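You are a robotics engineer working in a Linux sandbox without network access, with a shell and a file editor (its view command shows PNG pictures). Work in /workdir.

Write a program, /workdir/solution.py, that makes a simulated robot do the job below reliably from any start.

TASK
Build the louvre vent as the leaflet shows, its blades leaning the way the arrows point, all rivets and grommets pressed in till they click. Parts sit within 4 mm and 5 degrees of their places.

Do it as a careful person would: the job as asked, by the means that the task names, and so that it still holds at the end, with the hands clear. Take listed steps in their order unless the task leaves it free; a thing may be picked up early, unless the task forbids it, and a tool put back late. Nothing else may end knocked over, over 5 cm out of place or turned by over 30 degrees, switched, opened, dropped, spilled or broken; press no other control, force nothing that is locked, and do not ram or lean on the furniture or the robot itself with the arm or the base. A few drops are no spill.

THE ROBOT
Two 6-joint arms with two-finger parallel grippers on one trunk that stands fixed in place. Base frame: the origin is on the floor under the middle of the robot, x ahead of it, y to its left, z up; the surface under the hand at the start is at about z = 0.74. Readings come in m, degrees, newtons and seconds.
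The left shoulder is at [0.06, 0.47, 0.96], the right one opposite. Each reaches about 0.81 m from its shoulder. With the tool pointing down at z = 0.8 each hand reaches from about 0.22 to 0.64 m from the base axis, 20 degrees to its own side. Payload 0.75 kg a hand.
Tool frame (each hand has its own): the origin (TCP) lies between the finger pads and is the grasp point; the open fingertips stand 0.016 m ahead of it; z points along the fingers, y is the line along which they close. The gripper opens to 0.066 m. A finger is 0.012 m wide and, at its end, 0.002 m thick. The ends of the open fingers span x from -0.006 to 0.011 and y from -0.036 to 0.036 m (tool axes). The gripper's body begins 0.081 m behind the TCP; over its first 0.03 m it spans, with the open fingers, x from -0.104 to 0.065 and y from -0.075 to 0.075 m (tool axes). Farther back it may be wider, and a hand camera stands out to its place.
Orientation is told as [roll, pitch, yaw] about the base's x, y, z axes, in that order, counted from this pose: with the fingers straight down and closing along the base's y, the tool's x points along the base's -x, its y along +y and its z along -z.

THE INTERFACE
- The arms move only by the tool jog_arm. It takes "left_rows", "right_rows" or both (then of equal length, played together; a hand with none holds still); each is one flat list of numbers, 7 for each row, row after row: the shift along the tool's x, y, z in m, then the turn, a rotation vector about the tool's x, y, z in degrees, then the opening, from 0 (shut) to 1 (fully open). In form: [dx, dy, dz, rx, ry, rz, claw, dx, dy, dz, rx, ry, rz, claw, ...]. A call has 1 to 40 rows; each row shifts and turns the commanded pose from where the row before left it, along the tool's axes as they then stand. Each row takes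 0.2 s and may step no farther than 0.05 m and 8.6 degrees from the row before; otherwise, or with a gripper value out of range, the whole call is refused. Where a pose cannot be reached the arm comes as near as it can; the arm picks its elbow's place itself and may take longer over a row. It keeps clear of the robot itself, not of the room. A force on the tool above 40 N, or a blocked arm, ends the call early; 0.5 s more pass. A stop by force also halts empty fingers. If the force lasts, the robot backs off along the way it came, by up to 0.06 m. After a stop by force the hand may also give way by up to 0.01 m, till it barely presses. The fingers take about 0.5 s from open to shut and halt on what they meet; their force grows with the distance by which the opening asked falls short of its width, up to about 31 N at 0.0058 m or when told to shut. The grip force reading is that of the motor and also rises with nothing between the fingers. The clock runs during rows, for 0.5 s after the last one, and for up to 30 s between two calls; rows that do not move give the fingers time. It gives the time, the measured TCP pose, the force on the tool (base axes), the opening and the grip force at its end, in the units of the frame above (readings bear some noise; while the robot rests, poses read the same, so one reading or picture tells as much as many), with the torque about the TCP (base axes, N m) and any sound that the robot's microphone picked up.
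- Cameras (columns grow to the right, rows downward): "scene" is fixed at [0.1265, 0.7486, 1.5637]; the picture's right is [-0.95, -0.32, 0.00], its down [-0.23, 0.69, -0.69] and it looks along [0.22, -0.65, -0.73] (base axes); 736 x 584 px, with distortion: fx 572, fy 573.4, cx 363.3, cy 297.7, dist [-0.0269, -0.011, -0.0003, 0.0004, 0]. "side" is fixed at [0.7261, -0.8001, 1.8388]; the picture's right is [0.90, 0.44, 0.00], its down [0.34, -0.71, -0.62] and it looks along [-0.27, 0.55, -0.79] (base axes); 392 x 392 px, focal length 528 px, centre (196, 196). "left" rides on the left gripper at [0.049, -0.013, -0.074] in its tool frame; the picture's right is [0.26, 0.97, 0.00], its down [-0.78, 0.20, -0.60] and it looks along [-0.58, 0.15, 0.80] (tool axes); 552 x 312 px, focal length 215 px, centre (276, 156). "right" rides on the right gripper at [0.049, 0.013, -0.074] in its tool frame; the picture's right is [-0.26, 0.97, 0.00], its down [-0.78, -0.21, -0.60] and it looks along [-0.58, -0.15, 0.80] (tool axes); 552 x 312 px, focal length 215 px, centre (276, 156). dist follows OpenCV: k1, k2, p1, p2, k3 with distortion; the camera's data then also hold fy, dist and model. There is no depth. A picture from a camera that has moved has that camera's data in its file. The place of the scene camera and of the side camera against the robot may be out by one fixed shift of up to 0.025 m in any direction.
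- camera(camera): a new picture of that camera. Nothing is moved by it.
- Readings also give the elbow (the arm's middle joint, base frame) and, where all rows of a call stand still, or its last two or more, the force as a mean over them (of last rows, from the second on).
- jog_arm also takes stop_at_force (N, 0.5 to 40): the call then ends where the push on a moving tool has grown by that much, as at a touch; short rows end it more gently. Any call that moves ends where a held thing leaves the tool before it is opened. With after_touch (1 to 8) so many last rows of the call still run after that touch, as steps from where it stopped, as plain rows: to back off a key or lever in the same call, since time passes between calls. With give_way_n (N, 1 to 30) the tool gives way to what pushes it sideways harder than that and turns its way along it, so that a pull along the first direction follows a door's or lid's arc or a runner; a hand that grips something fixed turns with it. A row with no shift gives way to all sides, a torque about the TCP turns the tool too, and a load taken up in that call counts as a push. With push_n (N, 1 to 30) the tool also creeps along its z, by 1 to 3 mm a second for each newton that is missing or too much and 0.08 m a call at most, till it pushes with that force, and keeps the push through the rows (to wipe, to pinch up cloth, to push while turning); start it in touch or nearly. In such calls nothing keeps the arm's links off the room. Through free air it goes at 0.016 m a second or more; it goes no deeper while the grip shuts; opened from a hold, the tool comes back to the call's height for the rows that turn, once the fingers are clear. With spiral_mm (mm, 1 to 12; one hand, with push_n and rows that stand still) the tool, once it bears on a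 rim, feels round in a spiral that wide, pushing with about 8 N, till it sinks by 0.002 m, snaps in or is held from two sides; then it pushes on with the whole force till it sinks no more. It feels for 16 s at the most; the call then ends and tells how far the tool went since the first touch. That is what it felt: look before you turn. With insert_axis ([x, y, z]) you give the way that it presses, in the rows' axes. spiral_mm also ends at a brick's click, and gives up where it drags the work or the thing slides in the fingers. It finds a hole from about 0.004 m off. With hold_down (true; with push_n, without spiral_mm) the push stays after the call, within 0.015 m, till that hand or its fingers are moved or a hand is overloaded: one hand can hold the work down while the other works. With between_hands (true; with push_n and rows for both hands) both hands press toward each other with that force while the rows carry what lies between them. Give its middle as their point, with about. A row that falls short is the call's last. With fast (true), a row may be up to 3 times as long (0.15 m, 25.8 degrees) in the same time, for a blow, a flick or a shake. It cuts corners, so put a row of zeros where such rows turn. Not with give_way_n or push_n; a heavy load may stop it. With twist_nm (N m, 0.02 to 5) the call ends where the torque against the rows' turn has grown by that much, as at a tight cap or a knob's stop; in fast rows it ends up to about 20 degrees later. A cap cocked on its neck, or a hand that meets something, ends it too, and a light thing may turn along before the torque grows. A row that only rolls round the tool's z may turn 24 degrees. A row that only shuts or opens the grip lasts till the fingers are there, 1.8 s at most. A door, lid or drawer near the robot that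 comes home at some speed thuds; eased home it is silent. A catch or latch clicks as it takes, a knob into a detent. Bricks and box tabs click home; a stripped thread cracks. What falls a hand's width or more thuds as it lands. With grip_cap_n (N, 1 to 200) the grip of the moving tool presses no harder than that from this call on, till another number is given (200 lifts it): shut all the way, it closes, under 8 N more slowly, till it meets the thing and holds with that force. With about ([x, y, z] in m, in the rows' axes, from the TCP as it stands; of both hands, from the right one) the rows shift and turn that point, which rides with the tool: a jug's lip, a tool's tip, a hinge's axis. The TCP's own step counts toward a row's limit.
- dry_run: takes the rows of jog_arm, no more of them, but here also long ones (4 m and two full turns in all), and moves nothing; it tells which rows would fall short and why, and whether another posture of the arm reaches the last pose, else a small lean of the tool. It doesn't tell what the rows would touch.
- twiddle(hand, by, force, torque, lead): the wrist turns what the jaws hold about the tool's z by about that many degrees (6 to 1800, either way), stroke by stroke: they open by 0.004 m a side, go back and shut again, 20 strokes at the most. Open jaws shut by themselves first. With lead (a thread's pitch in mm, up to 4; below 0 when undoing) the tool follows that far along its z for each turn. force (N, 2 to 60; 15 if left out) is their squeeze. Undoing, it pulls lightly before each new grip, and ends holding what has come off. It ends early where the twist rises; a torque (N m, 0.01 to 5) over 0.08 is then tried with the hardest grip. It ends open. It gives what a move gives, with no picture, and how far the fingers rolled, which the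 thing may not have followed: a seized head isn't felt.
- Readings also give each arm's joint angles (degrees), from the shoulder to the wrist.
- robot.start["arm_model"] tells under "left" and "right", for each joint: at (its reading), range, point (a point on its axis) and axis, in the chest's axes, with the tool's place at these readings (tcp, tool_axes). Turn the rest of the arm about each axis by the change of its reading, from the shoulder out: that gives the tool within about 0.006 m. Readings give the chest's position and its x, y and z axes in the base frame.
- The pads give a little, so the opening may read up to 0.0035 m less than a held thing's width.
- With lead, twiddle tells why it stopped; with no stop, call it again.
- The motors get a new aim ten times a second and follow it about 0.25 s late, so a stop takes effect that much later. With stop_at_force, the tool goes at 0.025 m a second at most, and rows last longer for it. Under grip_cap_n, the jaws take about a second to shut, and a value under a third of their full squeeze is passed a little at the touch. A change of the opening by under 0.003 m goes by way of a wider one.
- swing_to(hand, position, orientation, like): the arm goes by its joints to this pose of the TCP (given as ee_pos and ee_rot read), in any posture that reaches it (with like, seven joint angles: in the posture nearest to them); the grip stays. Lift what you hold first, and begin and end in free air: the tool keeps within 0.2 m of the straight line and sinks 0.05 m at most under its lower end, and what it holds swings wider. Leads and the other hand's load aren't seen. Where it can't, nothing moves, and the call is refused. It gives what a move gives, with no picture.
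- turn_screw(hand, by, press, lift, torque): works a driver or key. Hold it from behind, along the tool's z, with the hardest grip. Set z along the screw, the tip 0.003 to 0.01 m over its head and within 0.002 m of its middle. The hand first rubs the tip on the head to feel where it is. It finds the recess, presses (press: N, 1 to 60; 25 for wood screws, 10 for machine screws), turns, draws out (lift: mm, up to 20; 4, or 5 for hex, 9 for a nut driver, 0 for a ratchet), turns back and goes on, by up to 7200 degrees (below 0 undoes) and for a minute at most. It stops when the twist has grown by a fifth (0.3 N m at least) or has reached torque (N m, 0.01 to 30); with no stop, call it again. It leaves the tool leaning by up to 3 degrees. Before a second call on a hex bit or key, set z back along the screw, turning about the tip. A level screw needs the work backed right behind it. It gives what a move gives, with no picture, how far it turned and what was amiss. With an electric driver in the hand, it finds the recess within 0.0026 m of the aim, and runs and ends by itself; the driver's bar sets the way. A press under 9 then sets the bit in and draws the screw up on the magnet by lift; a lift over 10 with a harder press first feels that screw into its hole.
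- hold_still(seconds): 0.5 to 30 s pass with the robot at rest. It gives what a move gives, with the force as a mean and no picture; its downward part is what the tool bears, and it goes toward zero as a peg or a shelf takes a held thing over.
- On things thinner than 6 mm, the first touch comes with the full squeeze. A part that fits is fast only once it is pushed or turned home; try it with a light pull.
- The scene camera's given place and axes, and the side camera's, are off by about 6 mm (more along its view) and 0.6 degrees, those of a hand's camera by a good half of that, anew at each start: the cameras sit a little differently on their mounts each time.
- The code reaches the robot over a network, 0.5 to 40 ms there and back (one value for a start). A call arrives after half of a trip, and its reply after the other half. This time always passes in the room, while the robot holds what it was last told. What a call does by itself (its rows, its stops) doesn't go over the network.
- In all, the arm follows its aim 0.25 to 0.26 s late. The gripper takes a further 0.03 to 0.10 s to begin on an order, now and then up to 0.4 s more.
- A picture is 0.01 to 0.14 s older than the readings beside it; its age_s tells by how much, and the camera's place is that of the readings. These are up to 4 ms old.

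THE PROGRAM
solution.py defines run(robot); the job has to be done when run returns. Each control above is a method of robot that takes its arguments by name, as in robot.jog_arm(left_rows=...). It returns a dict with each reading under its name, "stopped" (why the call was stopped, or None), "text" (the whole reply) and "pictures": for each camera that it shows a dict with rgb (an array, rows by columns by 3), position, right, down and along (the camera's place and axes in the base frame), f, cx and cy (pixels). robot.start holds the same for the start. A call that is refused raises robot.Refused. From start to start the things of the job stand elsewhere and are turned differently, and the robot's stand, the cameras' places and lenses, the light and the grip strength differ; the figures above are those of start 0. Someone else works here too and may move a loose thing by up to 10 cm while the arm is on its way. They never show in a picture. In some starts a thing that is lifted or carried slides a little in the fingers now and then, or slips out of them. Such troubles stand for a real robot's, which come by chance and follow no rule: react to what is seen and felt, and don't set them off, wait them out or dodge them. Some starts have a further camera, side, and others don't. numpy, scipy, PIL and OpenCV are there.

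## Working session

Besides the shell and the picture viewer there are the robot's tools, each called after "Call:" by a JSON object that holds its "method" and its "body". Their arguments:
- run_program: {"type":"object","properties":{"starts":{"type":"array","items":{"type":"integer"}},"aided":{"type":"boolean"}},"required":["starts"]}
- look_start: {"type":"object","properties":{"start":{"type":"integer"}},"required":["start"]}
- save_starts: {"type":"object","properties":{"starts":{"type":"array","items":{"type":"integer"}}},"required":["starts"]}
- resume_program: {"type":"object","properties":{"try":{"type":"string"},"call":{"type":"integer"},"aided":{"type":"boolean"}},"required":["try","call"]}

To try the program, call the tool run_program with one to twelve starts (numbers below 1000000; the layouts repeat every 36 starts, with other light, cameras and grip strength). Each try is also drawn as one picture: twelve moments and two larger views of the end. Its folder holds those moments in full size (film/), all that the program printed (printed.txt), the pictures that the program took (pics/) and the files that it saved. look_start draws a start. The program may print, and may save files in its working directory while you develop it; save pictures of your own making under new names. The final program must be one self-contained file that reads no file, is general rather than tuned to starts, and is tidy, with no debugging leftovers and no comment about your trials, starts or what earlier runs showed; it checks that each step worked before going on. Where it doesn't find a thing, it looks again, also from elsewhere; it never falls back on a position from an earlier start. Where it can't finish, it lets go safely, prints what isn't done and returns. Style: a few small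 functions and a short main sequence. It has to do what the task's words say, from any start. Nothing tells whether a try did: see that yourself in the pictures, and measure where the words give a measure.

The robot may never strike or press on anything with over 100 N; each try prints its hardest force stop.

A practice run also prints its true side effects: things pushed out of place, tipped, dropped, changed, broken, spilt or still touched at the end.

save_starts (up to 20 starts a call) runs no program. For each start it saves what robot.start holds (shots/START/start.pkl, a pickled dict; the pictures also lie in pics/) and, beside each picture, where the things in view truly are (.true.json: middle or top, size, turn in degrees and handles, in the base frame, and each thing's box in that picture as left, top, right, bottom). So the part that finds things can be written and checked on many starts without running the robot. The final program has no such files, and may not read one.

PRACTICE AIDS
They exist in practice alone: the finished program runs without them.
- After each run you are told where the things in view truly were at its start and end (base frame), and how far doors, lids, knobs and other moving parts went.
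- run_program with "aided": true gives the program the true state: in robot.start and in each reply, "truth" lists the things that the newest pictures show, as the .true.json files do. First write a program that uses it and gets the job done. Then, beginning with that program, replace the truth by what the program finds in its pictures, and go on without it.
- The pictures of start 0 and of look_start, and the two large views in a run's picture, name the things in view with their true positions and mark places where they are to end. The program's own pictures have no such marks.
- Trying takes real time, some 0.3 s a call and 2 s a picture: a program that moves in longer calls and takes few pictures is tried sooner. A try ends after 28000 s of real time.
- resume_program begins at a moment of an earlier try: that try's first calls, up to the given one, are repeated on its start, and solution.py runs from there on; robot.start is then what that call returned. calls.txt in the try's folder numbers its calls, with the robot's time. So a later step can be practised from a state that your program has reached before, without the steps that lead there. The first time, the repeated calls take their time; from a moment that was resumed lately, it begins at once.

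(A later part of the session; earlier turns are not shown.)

View /workdir/tmp/a.png

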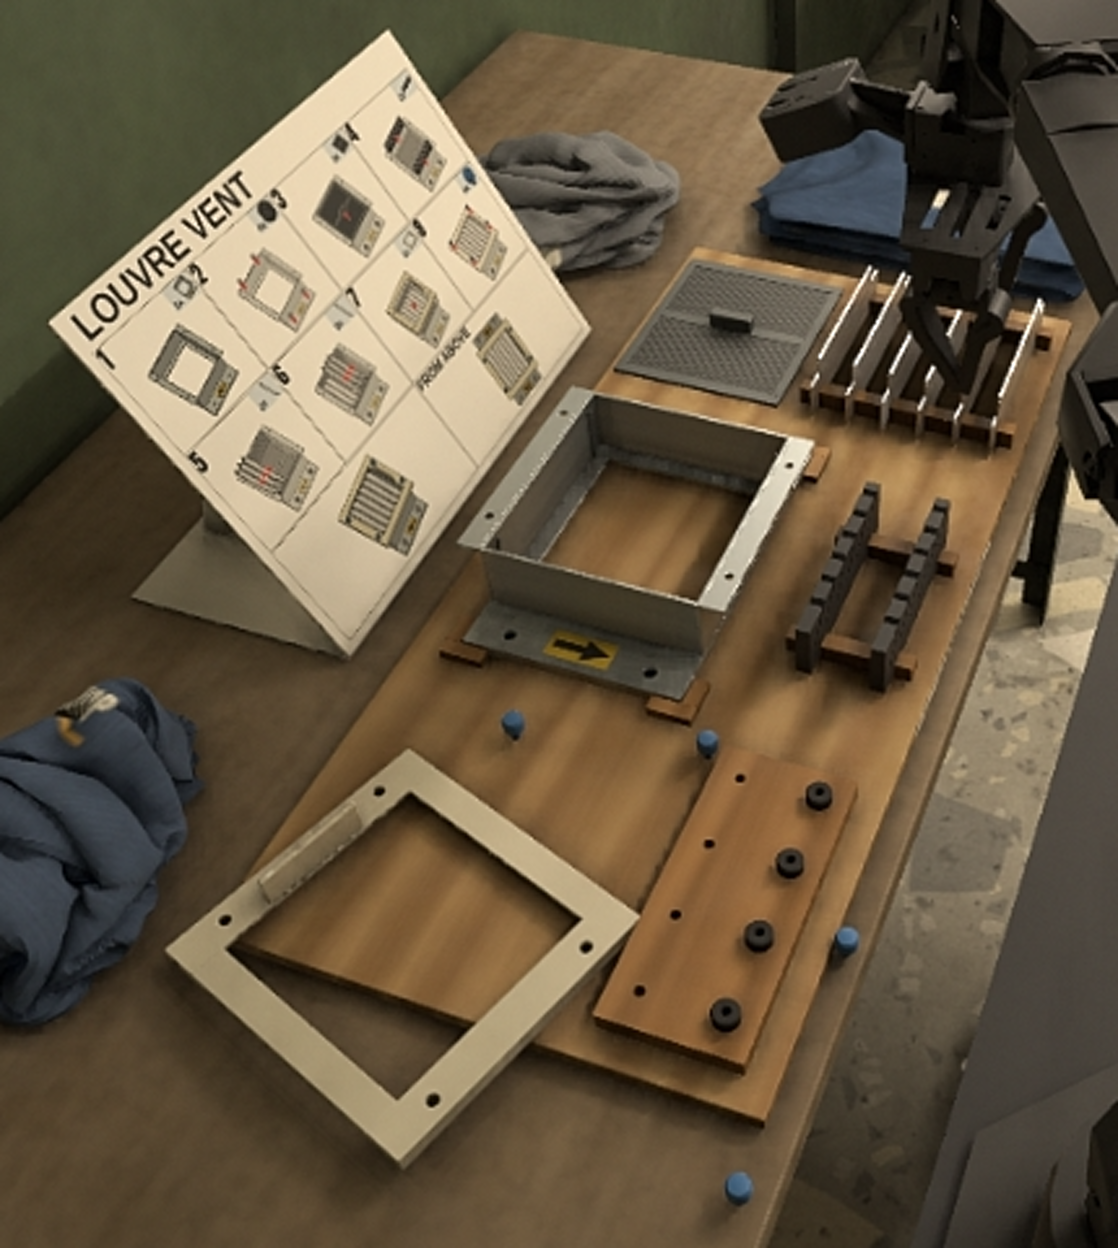

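View /workdir/tmp/m0.png

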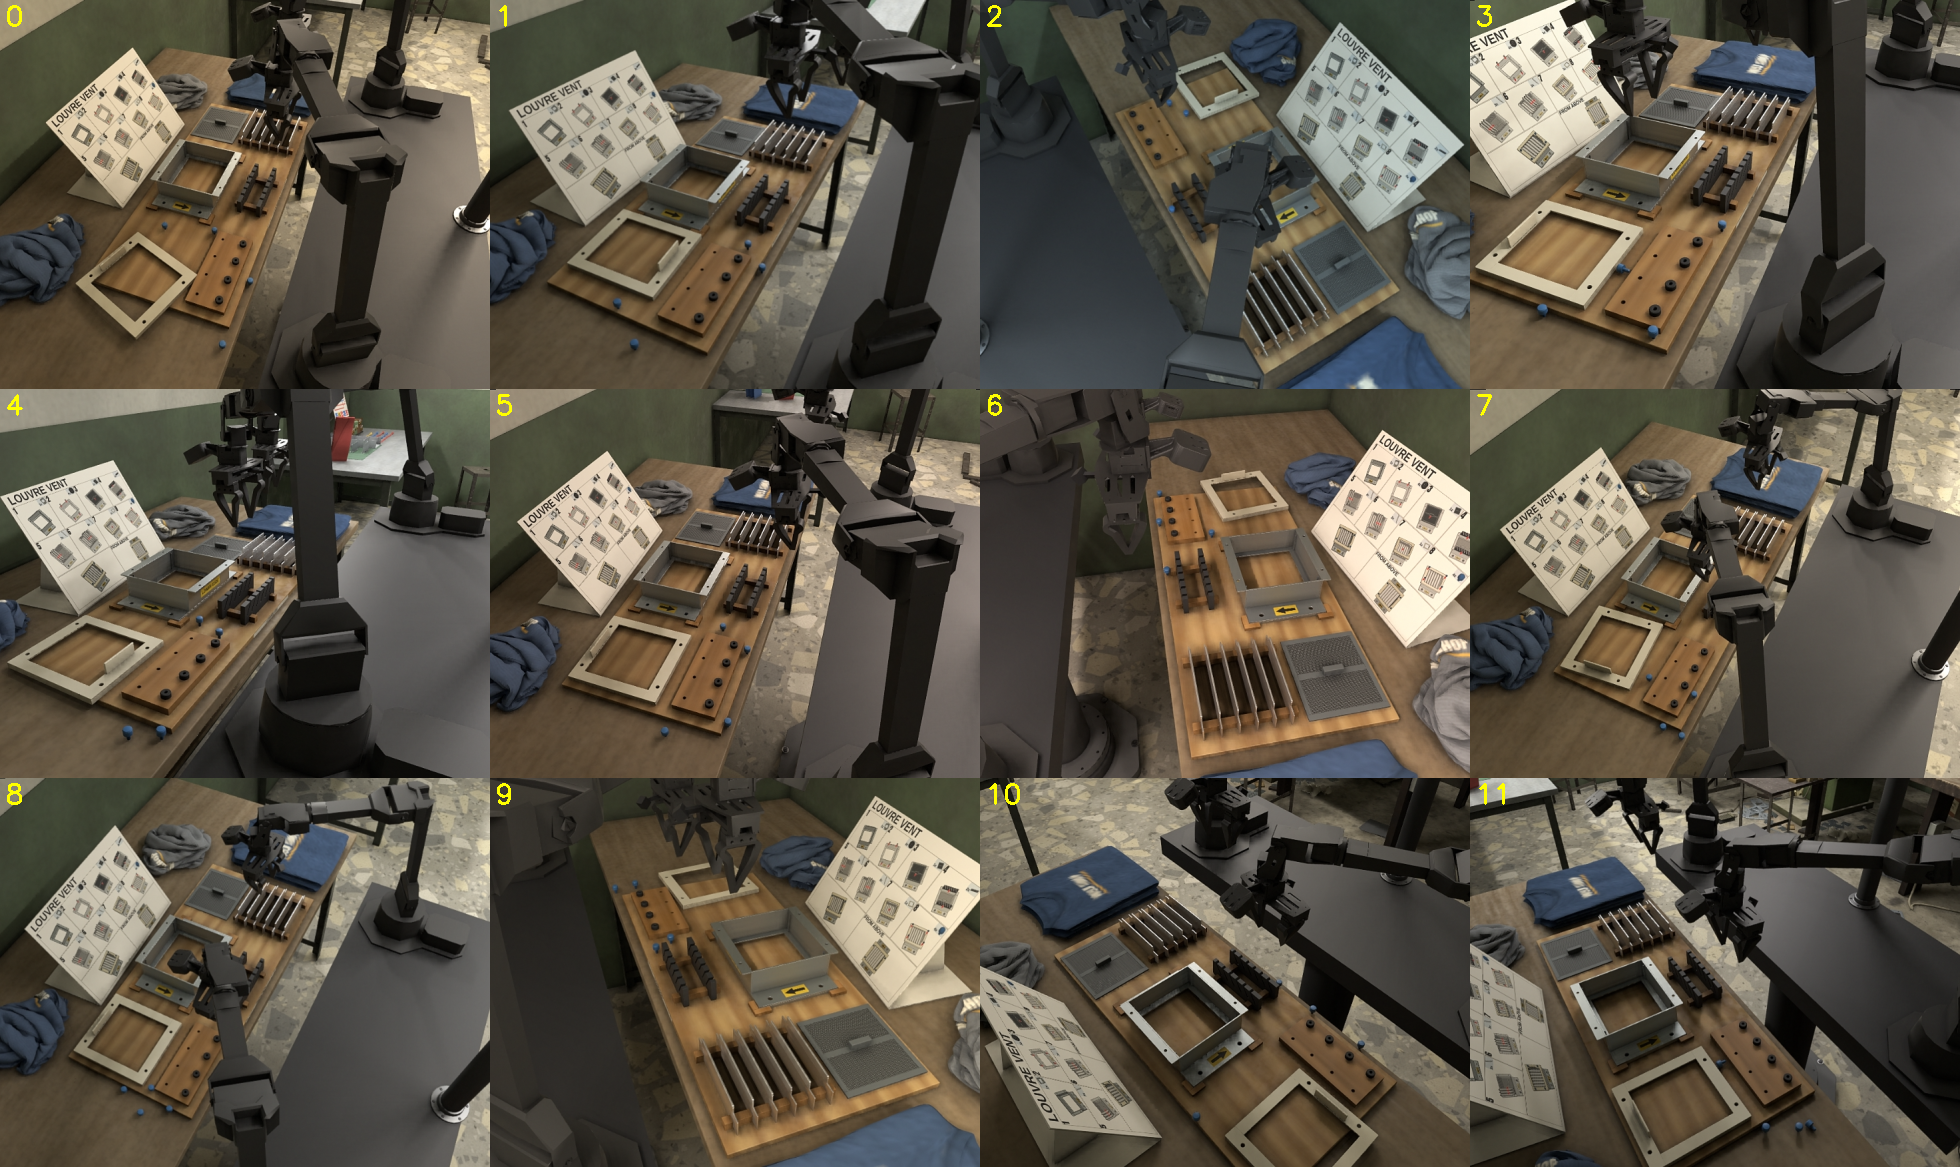

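View /workdir/tmp/m1.png

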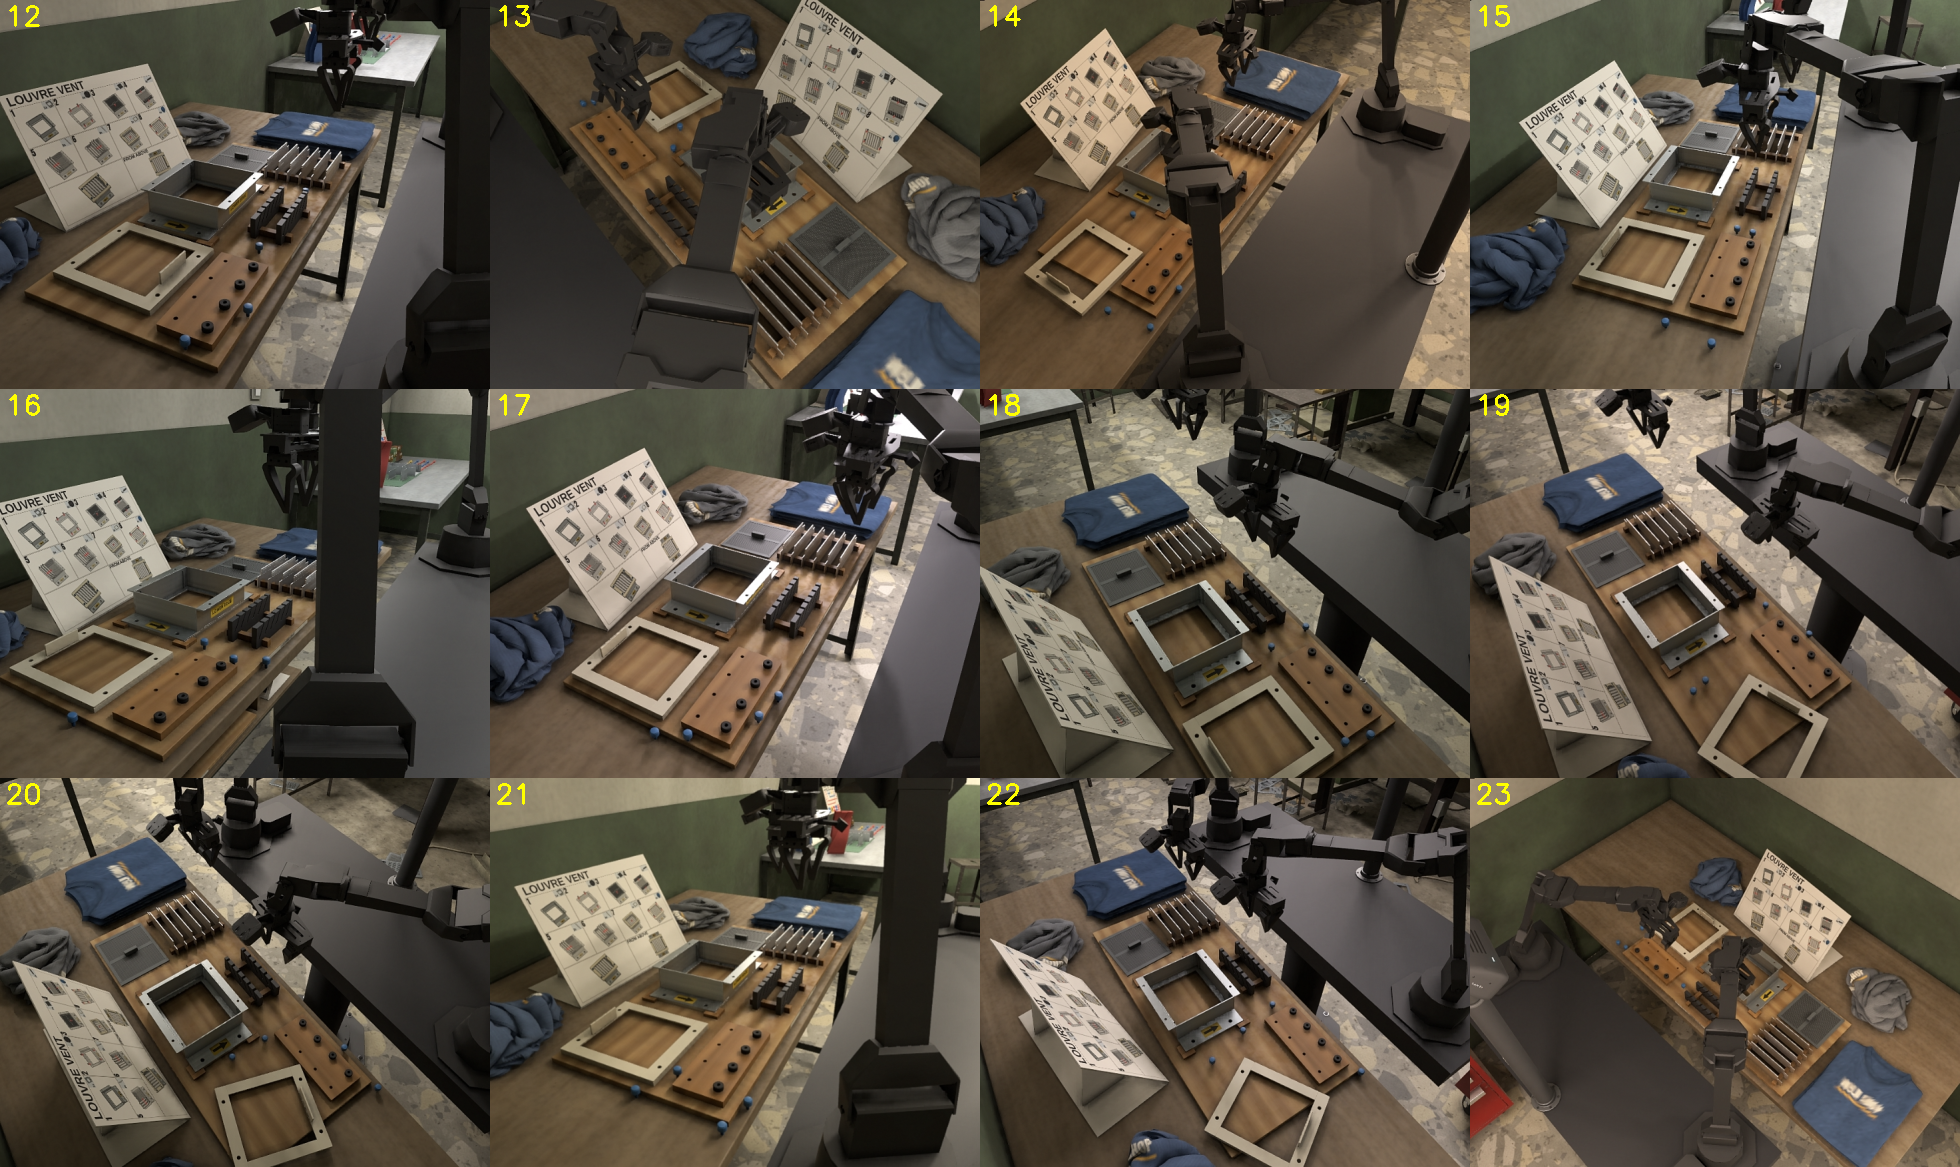

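View /workdir/tmp/m2.png

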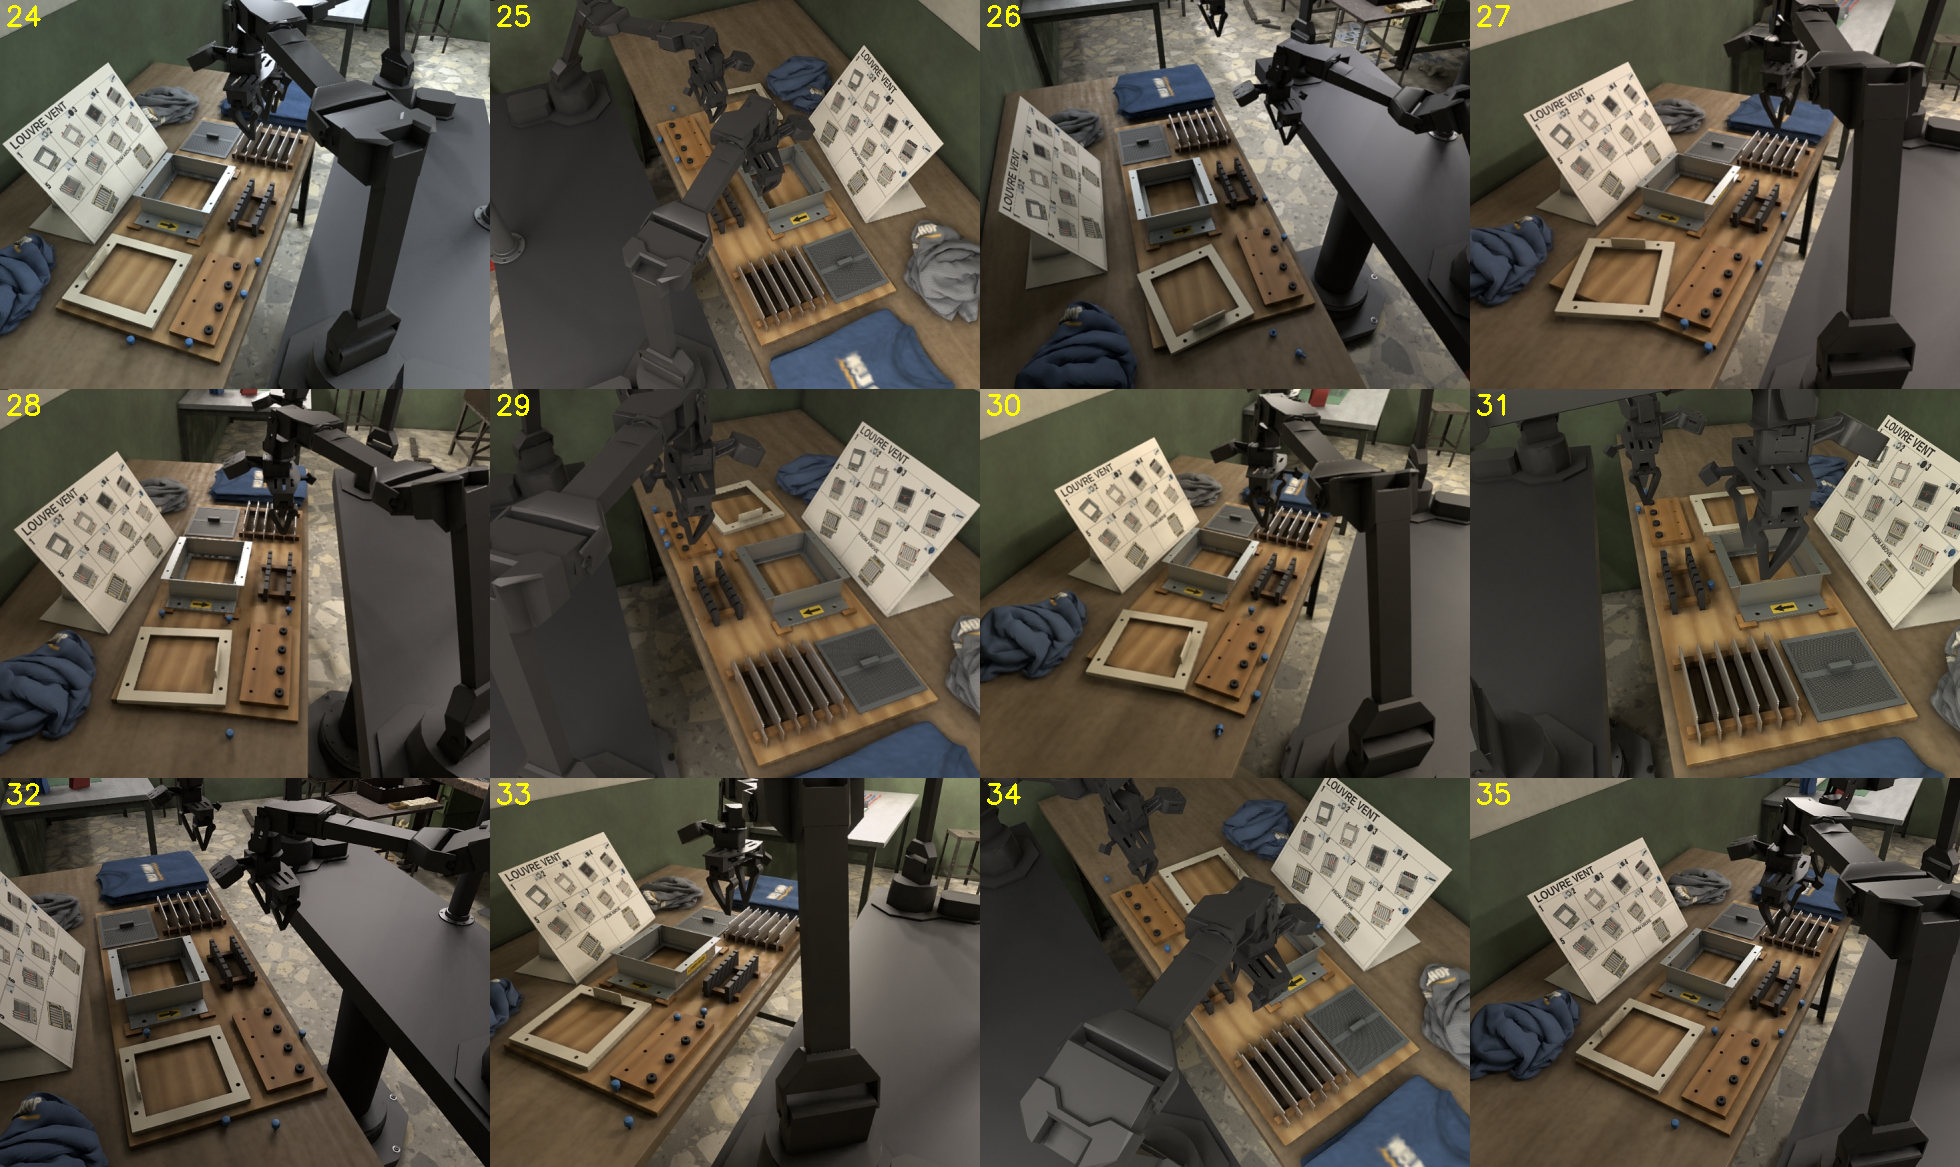

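```bash
cd /workdir; cat > truth.py <<'E'
import json,glob,pickle,numpy as np
def things(s):
    out=[]
    for f in glob.glob(f'/workdir/shots/{s}/pics/*.true.json'):
        for t in json.load(open(f))['things']:
            if not any(o['name']==t['name'] and o['centre']==t['centre'] for o in out): out.append(t)
    return out
if __name__=='__main__':
  for s in range(36):
    T=things(s)
    d=pickle.load(open(f'shots/{s}/start.pkl','rb'))
    names=sorted(set(t['name'] for t in T))
    print('START',s,list(d['pictures']),d['left_ee_pos'],d['right_ee_pos'],d['chest position'], np.round(d['pictures']['scene']['position'],2))
    for n in names:
        L=[t for t in T if t['name']==n]
        if n=='louvre blade': L=sorted(L,key=lambda t:t['centre'][0]); L=[L[0],L[-1]]
        print('  ',n[:12],' '.join(f"{t['centre'][0]:.3f},{t['centre'][1]:.3f},{t['centre'][2]:.3f}/{t['yaw']:.0f}"+(f"t{t['tilt']}" if t['tilt'] else '') for t in L))
E
python3 truth.py | head -130
```

```text
START 0 ['scene', 'right', 'left', 'side'] [0.2742, 0.096, 1.0671] [0.3133, -0.1656, 1.0731] [0.0, -0.0, 0.96] [0.13 0.75 1.56]
   face frame 0.527,0.386,0.770/-109
   insect scree 0.567,-0.265,0.761/-90
   louvre blade 0.305,-0.265,0.775/-90 0.460,-0.265,0.775/-90
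   push rivet 0.272,0.297,0.751/102 0.406,0.191,0.763/177 0.537,0.219,0.763/-71
   rubber gromm 0.320,0.375,0.768/-90 0.320,0.320,0.768/-90 0.320,0.265,0.768/-90
   slotted blad 0.370,0.020,0.775/0 0.315,0.020,0.775/0
START 1 ['scene', 'right', 'left', 'side'] [0.3095, 0.1731, 1.0954] [0.2772, -0.0841, 1.0642] [0.0, 0.0, 0.96] [0.09 0.83 1.43]
   face frame 0.583,0.320,0.770/91
   insect scree 0.617,-0.215,0.761/-90
   louvre blade 0.355,-0.215,0.775/-90 0.510,-0.215,0.775/-90
   push rivet 0.526,0.460,0.763/-63 0.371,0.209,0.763/-79 0.321,0.248,0.751/-130
   rubber gromm 0.370,0.425,0.768/-90 0.370,0.370,0.768/-90 0.370,0.315,0.768/-90
   slotted blad 0.420,0.070,0.775/0 0.365,0.070,0.775/0
START 2 ['scene', 'right', 'left', 'side'] [0.3131, 0.1669, 1.1074] [0.3335, -0.1187, 1.0257] [0.0002, -0.0001, 0.9601] [ 0.15 -0.39  1.7 ]
   face frame 0.578,0.431,0.768/-180t4
   insect scree 0.567,-0.215,0.761/-90
   louvre blade 0.305,-0.215,0.775/-90 0.460,-0.215,0.775/-90
   push rivet 0.429,0.416,0.763/77 0.432,0.505,0.751/80 0.454,0.359,0.763/13
   rubber gromm 0.320,0.425,0.768/-90 0.320,0.370,0.768/-90 0.320,0.315,0.768/-90
   slotted blad 0.370,0.070,0.775/0 0.315,0.070,0.775/0
START 3 ['scene', 'right', 'left', 'side'] [0.4181, 0.2463, 1.0245] [0.3416, -0.0945, 1.0238] [-0.0001, -0.0, 0.96] [0.07 0.86 1.39]
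   face frame 0.535,0.355,0.770/-90
   insect scree 0.567,-0.215,0.761/-90
   louvre blade 0.305,-0.215,0.775/-90 0.460,-0.215,0.775/-90
   push rivet 0.298,0.198,0.763/118 0.307,0.458,0.763/154 0.413,0.358,0.759/88t90
   rubber gromm 0.320,0.425,0.768/-90 0.320,0.370,0.768/-90 0.320,0.315,0.768/-90
   slotted blad 0.370,0.070,0.775/0 0.315,0.070,0.775/0
START 4 ['scene', 'right', 'left', 'side'] [0.3368, 0.1093, 0.9833] [0.3876, -0.1565, 0.9832] [0.0002, -0.0001, 0.96] [-0.03  0.86  1.25]
   face frame 0.531,0.383,0.770/89
   insect scree 0.567,-0.215,0.761/-90
   louvre blade 0.305,-0.215,0.775/-90 0.460,-0.215,0.775/-90
   push rivet 0.334,0.507,0.751/62 0.396,0.194,0.763/-102 0.289,0.484,0.751/21
   rubber gromm 0.320,0.425,0.768/-90 0.320,0.370,0.768/-90 0.320,0.315,0.768/-90
   slotted blad 0.370,0.070,0.775/0 0.315,0.070,0.775/0
START 5 ['scene', 'right', 'left', 'side'] [0.2771, 0.0844, 1.0501] [0.2861, -0.2086, 1.1153] [-0.0, 0.0, 0.9598] [0.19 0.72 1.47]
   face frame 0.585,0.255,0.770/-90
   insect scree 0.617,-0.315,0.761/-90
   louvre blade 0.355,-0.315,0.775/-90 0.510,-0.315,0.775/-90
   push rivet 0.324,0.344,0.751/156 0.414,0.110,0.763/-121 0.337,0.161,0.763/140
   rubber gromm 0.370,0.325,0.768/-90 0.370,0.270,0.768/-90 0.370,0.215,0.768/-90
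   slotted blad 0.420,-0.030,0.775/0 0.365,-0.030,0.775/0
START 6 ['scene', 'right', 'left', 'side'] [0.3433, 0.0862, 1.0086] [0.3374, -0.2476, 1.0793] [0.0, -0.0002, 0.9599] [ 0.37 -0.76  1.46]
   face frame 0.639,0.330,0.770/8
   insect scree 0.667,-0.315,0.761/-90
   louvre blade 0.405,-0.315,0.775/-90 0.560,-0.315,0.775/-90
   push rivet 0.515,0.149,0.763/-60 0.387,0.024,0.763/179 0.400,0.386,0.751/99
   rubber gromm 0.420,0.325,0.768/-90 0.420,0.270,0.768/-90 0.420,0.215,0.768/-90
   slotted blad 0.470,-0.030,0.775/0 0.415,-0.030,0.775/0
START 7 ['scene', 'right', 'left', 'side'] [0.3485, 0.0632, 0.9831] [0.3151, -0.1629, 1.1054] [-0.0, -0.0, 0.9599] [0.   0.8  1.86]
   face frame 0.550,0.239,0.770/6
   insect scree 0.567,-0.315,0.761/-90
   louvre blade 0.305,-0.315,0.775/-90 0.460,-0.315,0.775/-90
   push rivet 0.412,0.287,0.763/17 0.289,0.281,0.763/165 0.320,0.383,0.751/-113
   rubber gromm 0.320,0.325,0.768/-90 0.320,0.270,0.768/-90 0.320,0.215,0.768/-90
   slotted blad 0.370,-0.030,0.775/0 0.315,-0.030,0.775/0
START 8 ['scene', 'right', 'left', 'side'] [0.3444, 0.081, 0.9826] [0.4046, -0.2904, 1.0128] [0.0001, -0.0002, 0.9598] [0.04 0.58 1.97]
   face frame 0.585,0.155,0.770/-90
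   insect scree 0.617,-0.415,0.761/-90
   louvre blade 0.355,-0.415,0.775/-90 0.510,-0.415,0.775/-90
   push rivet 0.389,0.274,0.751/-18 0.447,0.313,0.751/141 0.453,0.251,0.763/159
   rubber gromm 0.370,0.225,0.768/-90 0.370,0.170,0.768/-90 0.370,0.115,0.768/-90
   slotted blad 0.420,-0.130,0.775/0 0.365,-0.130,0.775/0
START 9 ['scene', 'right', 'left', 'side'] [0.3516, 0.0448, 1.0193] [0.3518, -0.2255, 1.0819] [0.0001, 0.0001, 0.9601] [ 0.16 -0.8   1.39]
   face frame 0.508,0.348,0.770/-86
   insect scree 0.567,-0.315,0.761/-90
   louvre blade 0.305,-0.315,0.775/-90 0.460,-0.315,0.775/-90
   push rivet 0.325,0.414,0.751/-168 0.270,0.408,0.751/5 0.304,0.084,0.763/84
   rubber gromm 0.320,0.325,0.768/-90 0.320,0.270,0.768/-90 0.320,0.215,0.768/-90
   slotted blad 0.370,-0.030,0.775/0 0.315,-0.030,0.775/0
START 10 ['scene', 'right', 'left', 'side'] [0.3514, 0.0419, 0.9824] [0.3104, -0.1701, 1.0864] [0.0002, -0.0001, 0.9601] [0.86 0.48 1.6 ]
   face frame 0.520,0.320,0.770/92
   insect scree 0.567,-0.315,0.761/-90
   louvre blade 0.305,-0.315,0.775/-90 0.460,-0.315,0.775/-90
   push rivet 0.276,0.022,0.751/-118 0.647,0.164,0.763/151 0.282,0.135,0.763/-105
   rubber gromm 0.320,0.325,0.768/-90 0.320,0.270,0.768/-90 0.320,0.215,0.768/-90
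   slotted blad 0.370,-0.030,0.775/0 0.315,-0.030,0.775/0
START 11 ['scene', 'right', 'left', 'side'] [0.3314, 0.1249, 0.9834] [0.3541, -0.2233, 1.0627] [-0.0001, 0.0001, 0.96] [0.7  0.67 1.53]
   face frame 0.535,0.255,0.770/-90
   insect scree 0.567,-0.315,0.761/-90
   louvre blade 0.305,-0.315,0.775/-90 0.460,-0.315,0.775/-90
   push rivet 0.413,0.216,0.759/89t90 0.417,0.384,0.751/99 0.336,0.424,0.747/-172t90
   rubber gromm 0.320,0.325,0.768/-90 0.320,0.270,0.768/-90 0.320,0.215,0.768/-90
   slotted blad 0.370,-0.030,0.775/0 0.315,-0.030,0.775/0
START 12 ['scene', 'right', 'left', 'side'] [0.2827, 0.0627, 1.048] [0.3164, -0.2741, 1.0909] [-0.0002, -0.0001, 0.96] [0.11 0.81 1.25]
   face frame 0.574,0.275,0.770/88
   insect scree 0.617,-0.265,0.761/-90
   louvre blade 0.355,-0.265,0.775/-90 0.510,-0.265,0.775/-90
   push rivet 0.387,0.410,0.763/-178 0.388,0.142,0.763/-141 0.335,0.309,0.763/167
   rubber gromm 0.370,0.375,0.768/-90 0.370,0.320,0.768/-90 0.370,0.265,0.768/-90
   slotted blad 0.420,0.020,0.775/0 0.365,0.020,0.775/0
START 13 ['scene', 'right', 'left', 'side'] [0.3377, 0.1061, 0.9832] [0.3584, -0.2152, 1.0293] [-0.0, -0.0, 0.9599] [ 0.07 -0.51  1.64]
   face frame 0.551,0.304,0.769/-90t4
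   insect scree 0.567,-0.315,0.761/-90
   louvre blade 0.305,-0.315,0.775/-90 0.460,-0.315,0.775/-90
   push rivet 0.498,0.181,0.763/93 0.443,0.133,0.763/94 0.354,0.434,0.747/2t90
   rubber gromm 0.320,0.325,0.768/-90 0.320,0.270,0.768/-90 0.320,0.215,0.768/-90
   slotted blad 0.370,-0.030,0.775/0 0.315,-0.030,0.775/0
START 14 ['scene', 'right', 'left', 'side'] [0.3324, 0.1216, 0.9837] [0.4068, -0.2217, 1.0179] [0.0001, 0.0001, 0.9601] [-0.17  0.81  1.78]
   face frame 0.513,0.343,0.770/-4
   insect scree 0.567,-0.315,0.761/-90
   louvre blade 0.305,-0.315,0.775/-90 0.460,-0.315,0.775/-90
   push rivet 0.274,0.283,0.751/-179 0.381,0.415,0.751/-21 0.505,0.158,0.763/162
   rubber gromm 0.320,0.325,0.768/-90 0.320,0.270,0.768/-90 0.320,0.215,0.768/-90
   slotted blad 0.370,-0.030,0.775/0 0.315,-0.030,0.775/0
START 15 ['scene', 'right', 'left', 'side'] [0.3272, 0.136, 1.0262] [0.3118, -0.1681, 1.0528] [-0.0002, 0.0, 0.96] [0.21 0.8  1.41]
   face frame 0.535,0.255,0.770/-90
   insect scree 0.567,-0.315,0.761/-90
   louvre blade 0.305,-0.315,0.775/-90 0.460,-0.315,0.775/-90
   push rivet 0.363,0.115,0.763/-44 0.425,0.398,0.751/91 0.325,0.117,0.763/-30
   rubber gromm 0.320,0.325,0.768/-90 0.320,0.270,0.768/-90 0.320,0.215,0.768/-90
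   slotted blad 0.370,-0.030,0.775/0 0.315,-0.030,0.775/0
START 16 ['scene', 'right', 'left', 'side'] [0.2788, 0.0804, 1.0596] [0.4221, -0.3117, 1.0429] [-0.0002, 0.0001, 0.9599] [-0.    0.74  1.22]
   face frame 0.585,0.255,0.770/-90
   insect scree 0.617,-0.315,0.761/-90
   louvre blade 0.355,-0.315,0.775/-90 0.510,-0.315,0.775/-90
   push rivet 0.366,0.125,0.763/44 0.496,0.381,0.751/63 0.447,0.101,0.763/-99
   rubber gromm 0.370,0.325,0.768/-90 0.370,0.270,0.768/-90 0.370,0.215,0.768/-90
   slotted blad 0.420,-0.030,0.775/0 0.365,-0.030,0.775/0
START 17 ['scene', 'right', 'left', 'side'] [0.2648, 0.1195, 1.0814] [0.3352, -0.1144, 0.9841] [0.0001, -0.0001, 0.9602] [0.13 0.78 1.39]
   face frame 0.585,0.305,0.770/-90
   insect scree 0.617,-0.265,0.761/-90
   louvre blade 0.355,-0.265,0.775/-90 0.510,-0.265,0.775/-90
   push rivet 0.475,0.432,0.751/129 0.419,0.416,0.763/155 0.325,0.260,0.751/-89
   rubber gromm 0.370,0.375,0.768/-90 0.370,0.320,0.768/-90 0.370,0.265,0.768/-90
   slotted blad 0.420,0.020,0.775/0 0.365,0.020,0.775/0
START 18 ['scene', 'right', 'left', 'side'] [0.3535, 0.0097, 0.9818] [0.3564, -0.3102, 1.1091] [-0.0001, -0.0001, 0.9601] [0.8  0.56 1.53]
   face frame 0.535,0.255,0.770/-90
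   insect scree 0.567,-0.315,0.761/-90
   louvre blade 0.305,-0.315,0.775/-90 0.460,-0.315,0.775/-90Exception ignored on flushing sys.stdout:
BrokenPipeError: [Errno 32] Broken pipe
```

```bash
cd /workdir; python3 - <<'E'
from truth import *
for s in range(36):
    T=things(s)
    d=pickle.load(open(f'shots/{s}/start.pkl','rb'))
    sc=[t for t in T if t['name']=='insect screen'][0]
    o=np.array(sc['centre'][:2])-[0.567,-0.315]
    ff=[t for t in T if t['name']=='face frame'][0]
    R=[t for t in T if t['name']=='push rivet']
    f=lambda t:f"{t['centre'][0]-o[0]:.3f},{t['centre'][1]-o[1]:.3f},{t['centre'][2]:.3f}"+(f"t{t['tilt']}" if t['tilt'] else '')
    print(s,np.round(o,3),sc['yaw'],len(d['pictures']),'F',f(ff),ff['yaw'],'R',' '.join(map(f,R)), set(t['name'] for t in T)-{'face frame','push rivet','insect screen','louvre blade','rubber grommet','slotted blade comb'})
E
```

```text
0 [0.   0.05] -90.0 4 F 0.527,0.336,0.770 -109.0 R 0.272,0.247,0.751 0.406,0.141,0.763 0.537,0.169,0.763 set()
1 [0.05 0.1 ] -90.0 4 F 0.533,0.220,0.770 91.0 R 0.476,0.360,0.763 0.321,0.109,0.763 0.271,0.148,0.751 set()
2 [0.  0.1] -90.0 4 F 0.578,0.331,0.768t4 -180.0 R 0.429,0.316,0.763 0.432,0.405,0.751 0.454,0.259,0.763 set()
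3 [0.  0.1] -90.0 4 F 0.535,0.255,0.770 -90.0 R 0.298,0.098,0.763 0.307,0.358,0.763 0.413,0.258,0.759t90 set()
4 [0.  0.1] -90.0 4 F 0.531,0.283,0.770 89.0 R 0.334,0.407,0.751 0.396,0.094,0.763 0.289,0.384,0.751 set()
5 [0.05 0.  ] -90.0 4 F 0.535,0.255,0.770 -90.0 R 0.274,0.344,0.751 0.364,0.110,0.763 0.287,0.161,0.763 set()
6 [0.1 0. ] -90.0 4 F 0.539,0.330,0.770 8.0 R 0.415,0.149,0.763 0.287,0.024,0.763 0.300,0.386,0.751 set()
7 [0. 0.] -90.0 4 F 0.550,0.239,0.770 6.0 R 0.412,0.287,0.763 0.289,0.281,0.763 0.320,0.383,0.751 set()
8 [ 0.05 -0.1 ] -90.0 4 F 0.535,0.255,0.770 -90.0 R 0.339,0.374,0.751 0.397,0.413,0.751 0.403,0.351,0.763 set()
9 [0. 0.] -90.0 4 F 0.508,0.348,0.770 -86.0 R 0.325,0.414,0.751 0.270,0.408,0.751 0.304,0.084,0.763 set()
10 [0. 0.] -90.0 4 F 0.520,0.320,0.770 92.0 R 0.276,0.022,0.751 0.647,0.164,0.763 0.282,0.135,0.763 set()
11 [0. 0.] -90.0 4 F 0.535,0.255,0.770 -90.0 R 0.413,0.216,0.759t90 0.417,0.384,0.751 0.336,0.424,0.747t90 set()
12 [0.05 0.05] -90.0 4 F 0.524,0.225,0.770 88.0 R 0.337,0.360,0.763 0.338,0.092,0.763 0.285,0.259,0.763 set()
13 [0. 0.] -90.0 4 F 0.551,0.304,0.769t4 -90.0 R 0.498,0.181,0.763 0.443,0.133,0.763 0.354,0.434,0.747t90 set()
14 [0. 0.] -90.0 4 F 0.513,0.343,0.770 -4.0 R 0.274,0.283,0.751 0.381,0.415,0.751 0.505,0.158,0.763 set()
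15 [0. 0.] -90.0 4 F 0.535,0.255,0.770 -90.0 R 0.363,0.115,0.763 0.425,0.398,0.751 0.325,0.117,0.763 set()
16 [0.05 0.  ] -90.0 4 F 0.535,0.255,0.770 -90.0 R 0.316,0.125,0.763 0.446,0.381,0.751 0.397,0.101,0.763 set()
17 [0.05 0.05] -90.0 4 F 0.535,0.255,0.770 -90.0 R 0.425,0.382,0.751 0.369,0.366,0.763 0.275,0.210,0.751 set()
18 [0. 0.] -90.0 4 F 0.535,0.255,0.770 -90.0 R 0.403,0.352,0.763 0.282,0.094,0.763 0.353,0.367,0.763 set()
19 [ 0.05 -0.1 ] -90.0 4 F 0.530,0.352,0.770 112.0 R 0.310,0.092,0.763 0.560,0.179,0.763 0.597,0.185,0.763 set()
20 [0. 0.] -90.0 4 F 0.528,0.296,0.770 71.0 R 0.282,0.389,0.751 0.281,0.271,0.763 0.518,0.130,0.763 set()
21 [0. 0.] -90.0 4 F 0.535,0.255,0.770 -90.0 R 0.269,0.321,0.751 0.404,0.316,0.763 0.449,0.377,0.751 set()
22 [-0.005  0.119] -85.0 4 F 0.538,0.320,0.770 29.0 R 0.293,0.357,0.751 0.466,0.117,0.763 0.575,0.147,0.763 set()
23 [ 0.05 -0.05] -90.0 4 F 0.535,0.255,0.770 -90.0 R 0.337,0.088,0.763 0.410,0.406,0.751 0.304,0.376,0.751 set()
24 [0.  0.1] -90.0 4 F 0.535,0.255,0.770 -90.0 R 0.459,0.386,0.751 0.346,0.360,0.763 0.281,0.130,0.763 set()
25 [0. 0.] -90.0 4 F 0.563,0.337,0.768t4 -93.0 R 0.439,0.197,0.763 0.268,0.296,0.751 0.352,0.418,0.751 set()
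26 [0.1 0. ] -90.0 4 F 0.540,0.273,0.770 11.0 R 0.359,0.467,0.748t90 0.275,0.035,0.751 0.397,0.407,0.751t180 set()
27 [0. 0.] -90.0 4 F 0.524,0.297,0.770 -160.0 R 0.290,0.380,0.751 0.346,0.360,0.763 0.276,0.148,0.751 set()
28 [0. 0.] -90.0 4 F 0.534,0.271,0.770 95.0 R 0.310,0.086,0.763 0.610,0.136,0.763 0.448,0.134,0.763 set()
29 [0.05 0.  ] -90.0 4 F 0.520,0.315,0.770 -173.0 R 0.281,0.197,0.763 0.282,0.257,0.763 0.398,0.113,0.763 set()
30 [0. 0.] -90.0 4 F 0.530,0.295,0.770 101.0 R 0.313,0.416,0.747t90 0.363,0.103,0.763 0.273,0.321,0.751 set()
31 [0. 0.] -90.0 4 F 0.535,0.255,0.770 -90.0 R 0.312,0.420,0.751 0.320,0.084,0.763 0.284,0.305,0.763 set()
32 [ 0.05 -0.05] -90.0 4 F 0.535,0.255,0.770 -90.0 R 0.580,0.134,0.763 0.404,0.411,0.751 0.483,0.377,0.751 set()
33 [0.05 0.05] -90.0 4 F 0.548,0.250,0.770 -177.0 R 0.307,0.407,0.751 0.337,0.116,0.763 0.368,0.363,0.763 set()
34 [ 0.  -0.1] -90.0 4 F 0.536,0.267,0.770 -93.0 R 0.302,0.443,0.747t90 0.417,0.405,0.751 0.319,0.104,0.763 set()
35 [0.   0.05] -90.0 4 F 0.548,0.261,0.770 -89.0 R 0.281,0.104,0.763 0.378,0.399,0.751 0.273,-0.024,0.751 set()
```

```bash
cd /workdir; cat > geo.py <<'E'
import numpy as np, cv2, json, pickle
def ray(p,u,v):
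    K=np.array([[p['f'],0,p['cx']],[0,p.get('fy',p['f']),p['cy']],[0,0,1.]])
    x,y=cv2.undistortPoints(np.array([[[u,v]]],float),K,np.array(p.get('dist',[0,0,0,0,0]),float))[0,0]
    d=x*np.array(p['right'])+y*np.array(p['down'])+np.array(p['along'])
    return np.array(p['position']),d/np.linalg.norm(d)
def onz(p,u,v,z):
    o,d=ray(p,u,v); return o+d*(z-o[2])/d[2]
E
python3 - <<'E'
from geo import *
p=pickle.load(open('shots/0/start.pkl','rb'))['pictures']['scene']
c=lambda u,v:(50+u/2.6,60+v/2.6)
for n,(u,v,z) in dict(bl=(347,657,.74),br=(591,328,.74),tl=(49,322,.97),tr=(388,29,.97),h1=(458,546,.81),h2=(723,612,.81),h3=(814,440,.81),h4=(574,386,.81),g1=(510,635,.755),g2=(650,673,.755),b1=(765,1113,.752),b2=(1071,322,.752),b3=(697,247,.752)).items():
    print(n,onz(p,*c(u,v),z).round(3))
E
cat > solution.py <<'E'
import numpy as np, time, pickle
from scipy.spatial.transform import Rotation as Rot
R0=np.diag([-1.,1,-1])
def rot(rpy): return Rot.from_euler('xyz',rpy,degrees=True).as_matrix()@R0
def run(robot):
    print([a for a in dir(robot) if not a.startswith('_')])
    st=robot.start
    P=np.array(st['left_ee_pos']); R=rot(st['left_ee_rot'])
    def go(p,rpy,claw=1):
        nonlocal P,R
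        R1=rot(rpy); p=np.array(p)
        rv=Rot.from_matrix(R.T@R1).as_rotvec()
        n=int(max(1,np.ceil(np.linalg.norm(p-P)/0.03),np.ceil(np.degrees(np.linalg.norm(rv))/7)))
        rows=[];dR=Rot.from_rotvec(rv/n).as_matrix()
        for i in range(n):
            rows+=list(R.T@((p-P)/n))+list(np.degrees(rv/n))+[claw]
            R=R@dR
        rows+=[0,0,0,0,0,0,claw]*2
        P=p
        t=time.time()
        r=robot.jog_arm(left_rows=[float(x) for x in rows])
        print('go',p,rpy,'->',r['left_ee_pos'],r['left_ee_rot'],r['left_wrist_force'],r['t'],r['stopped'],list(r['pictures']),round(time.time()-t,2))
        return r
    r=go([0.5,0.1,1.0],[0,-20,0]); print(r['text']); print(r.keys())
    t=time.time();r=robot.camera(camera='left'); print(r['text'],time.time()-t); print(r.keys())
    for p,a in [([0.62,0.15,0.95],[0,-35,0]),([0.65,0.15,0.95],[0,-25,0]),([0.65,0.04,0.95],[0,-25,0]),([0.62,-0.05,0.95],[0,-25,0]),([0.62,0.0,0.88],[0,-25,0]),([0.62,0.12,0.88],[0,-25,0]),([0.5,0.04,0.9],[0,10,0]),([0.5,0.04,0.9],[0,30,0]),([0.35,0.02,0.87],[0,0,0]),([0.35,0.02,0.84],[0,0,-90]),([0.33,0.3,0.82],[0,0,0]),([0.5,0.35,0.87],[0,0,0])]:
        go(p,a); robot.camera(camera='left')
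E
```

```text
bl [0.696 0.159 0.74 ]
br [ 0.698 -0.278  0.74 ]
tl [0.896 0.121 0.97 ]
tr [ 0.9   -0.345  0.97 ]
h1 [0.628 0.087 0.81 ]
h2 [0.42  0.087 0.81 ]
h3 [ 0.42  -0.111  0.81 ]
h4 [ 0.629 -0.113  0.81 ]
g1 [0.583 0.112 0.755]
g2 [0.469 0.113 0.755]
b1 [0.276 0.398 0.752]
b2 [ 0.271 -0.415  0.752]
b3 [ 0.647 -0.42   0.752]
```

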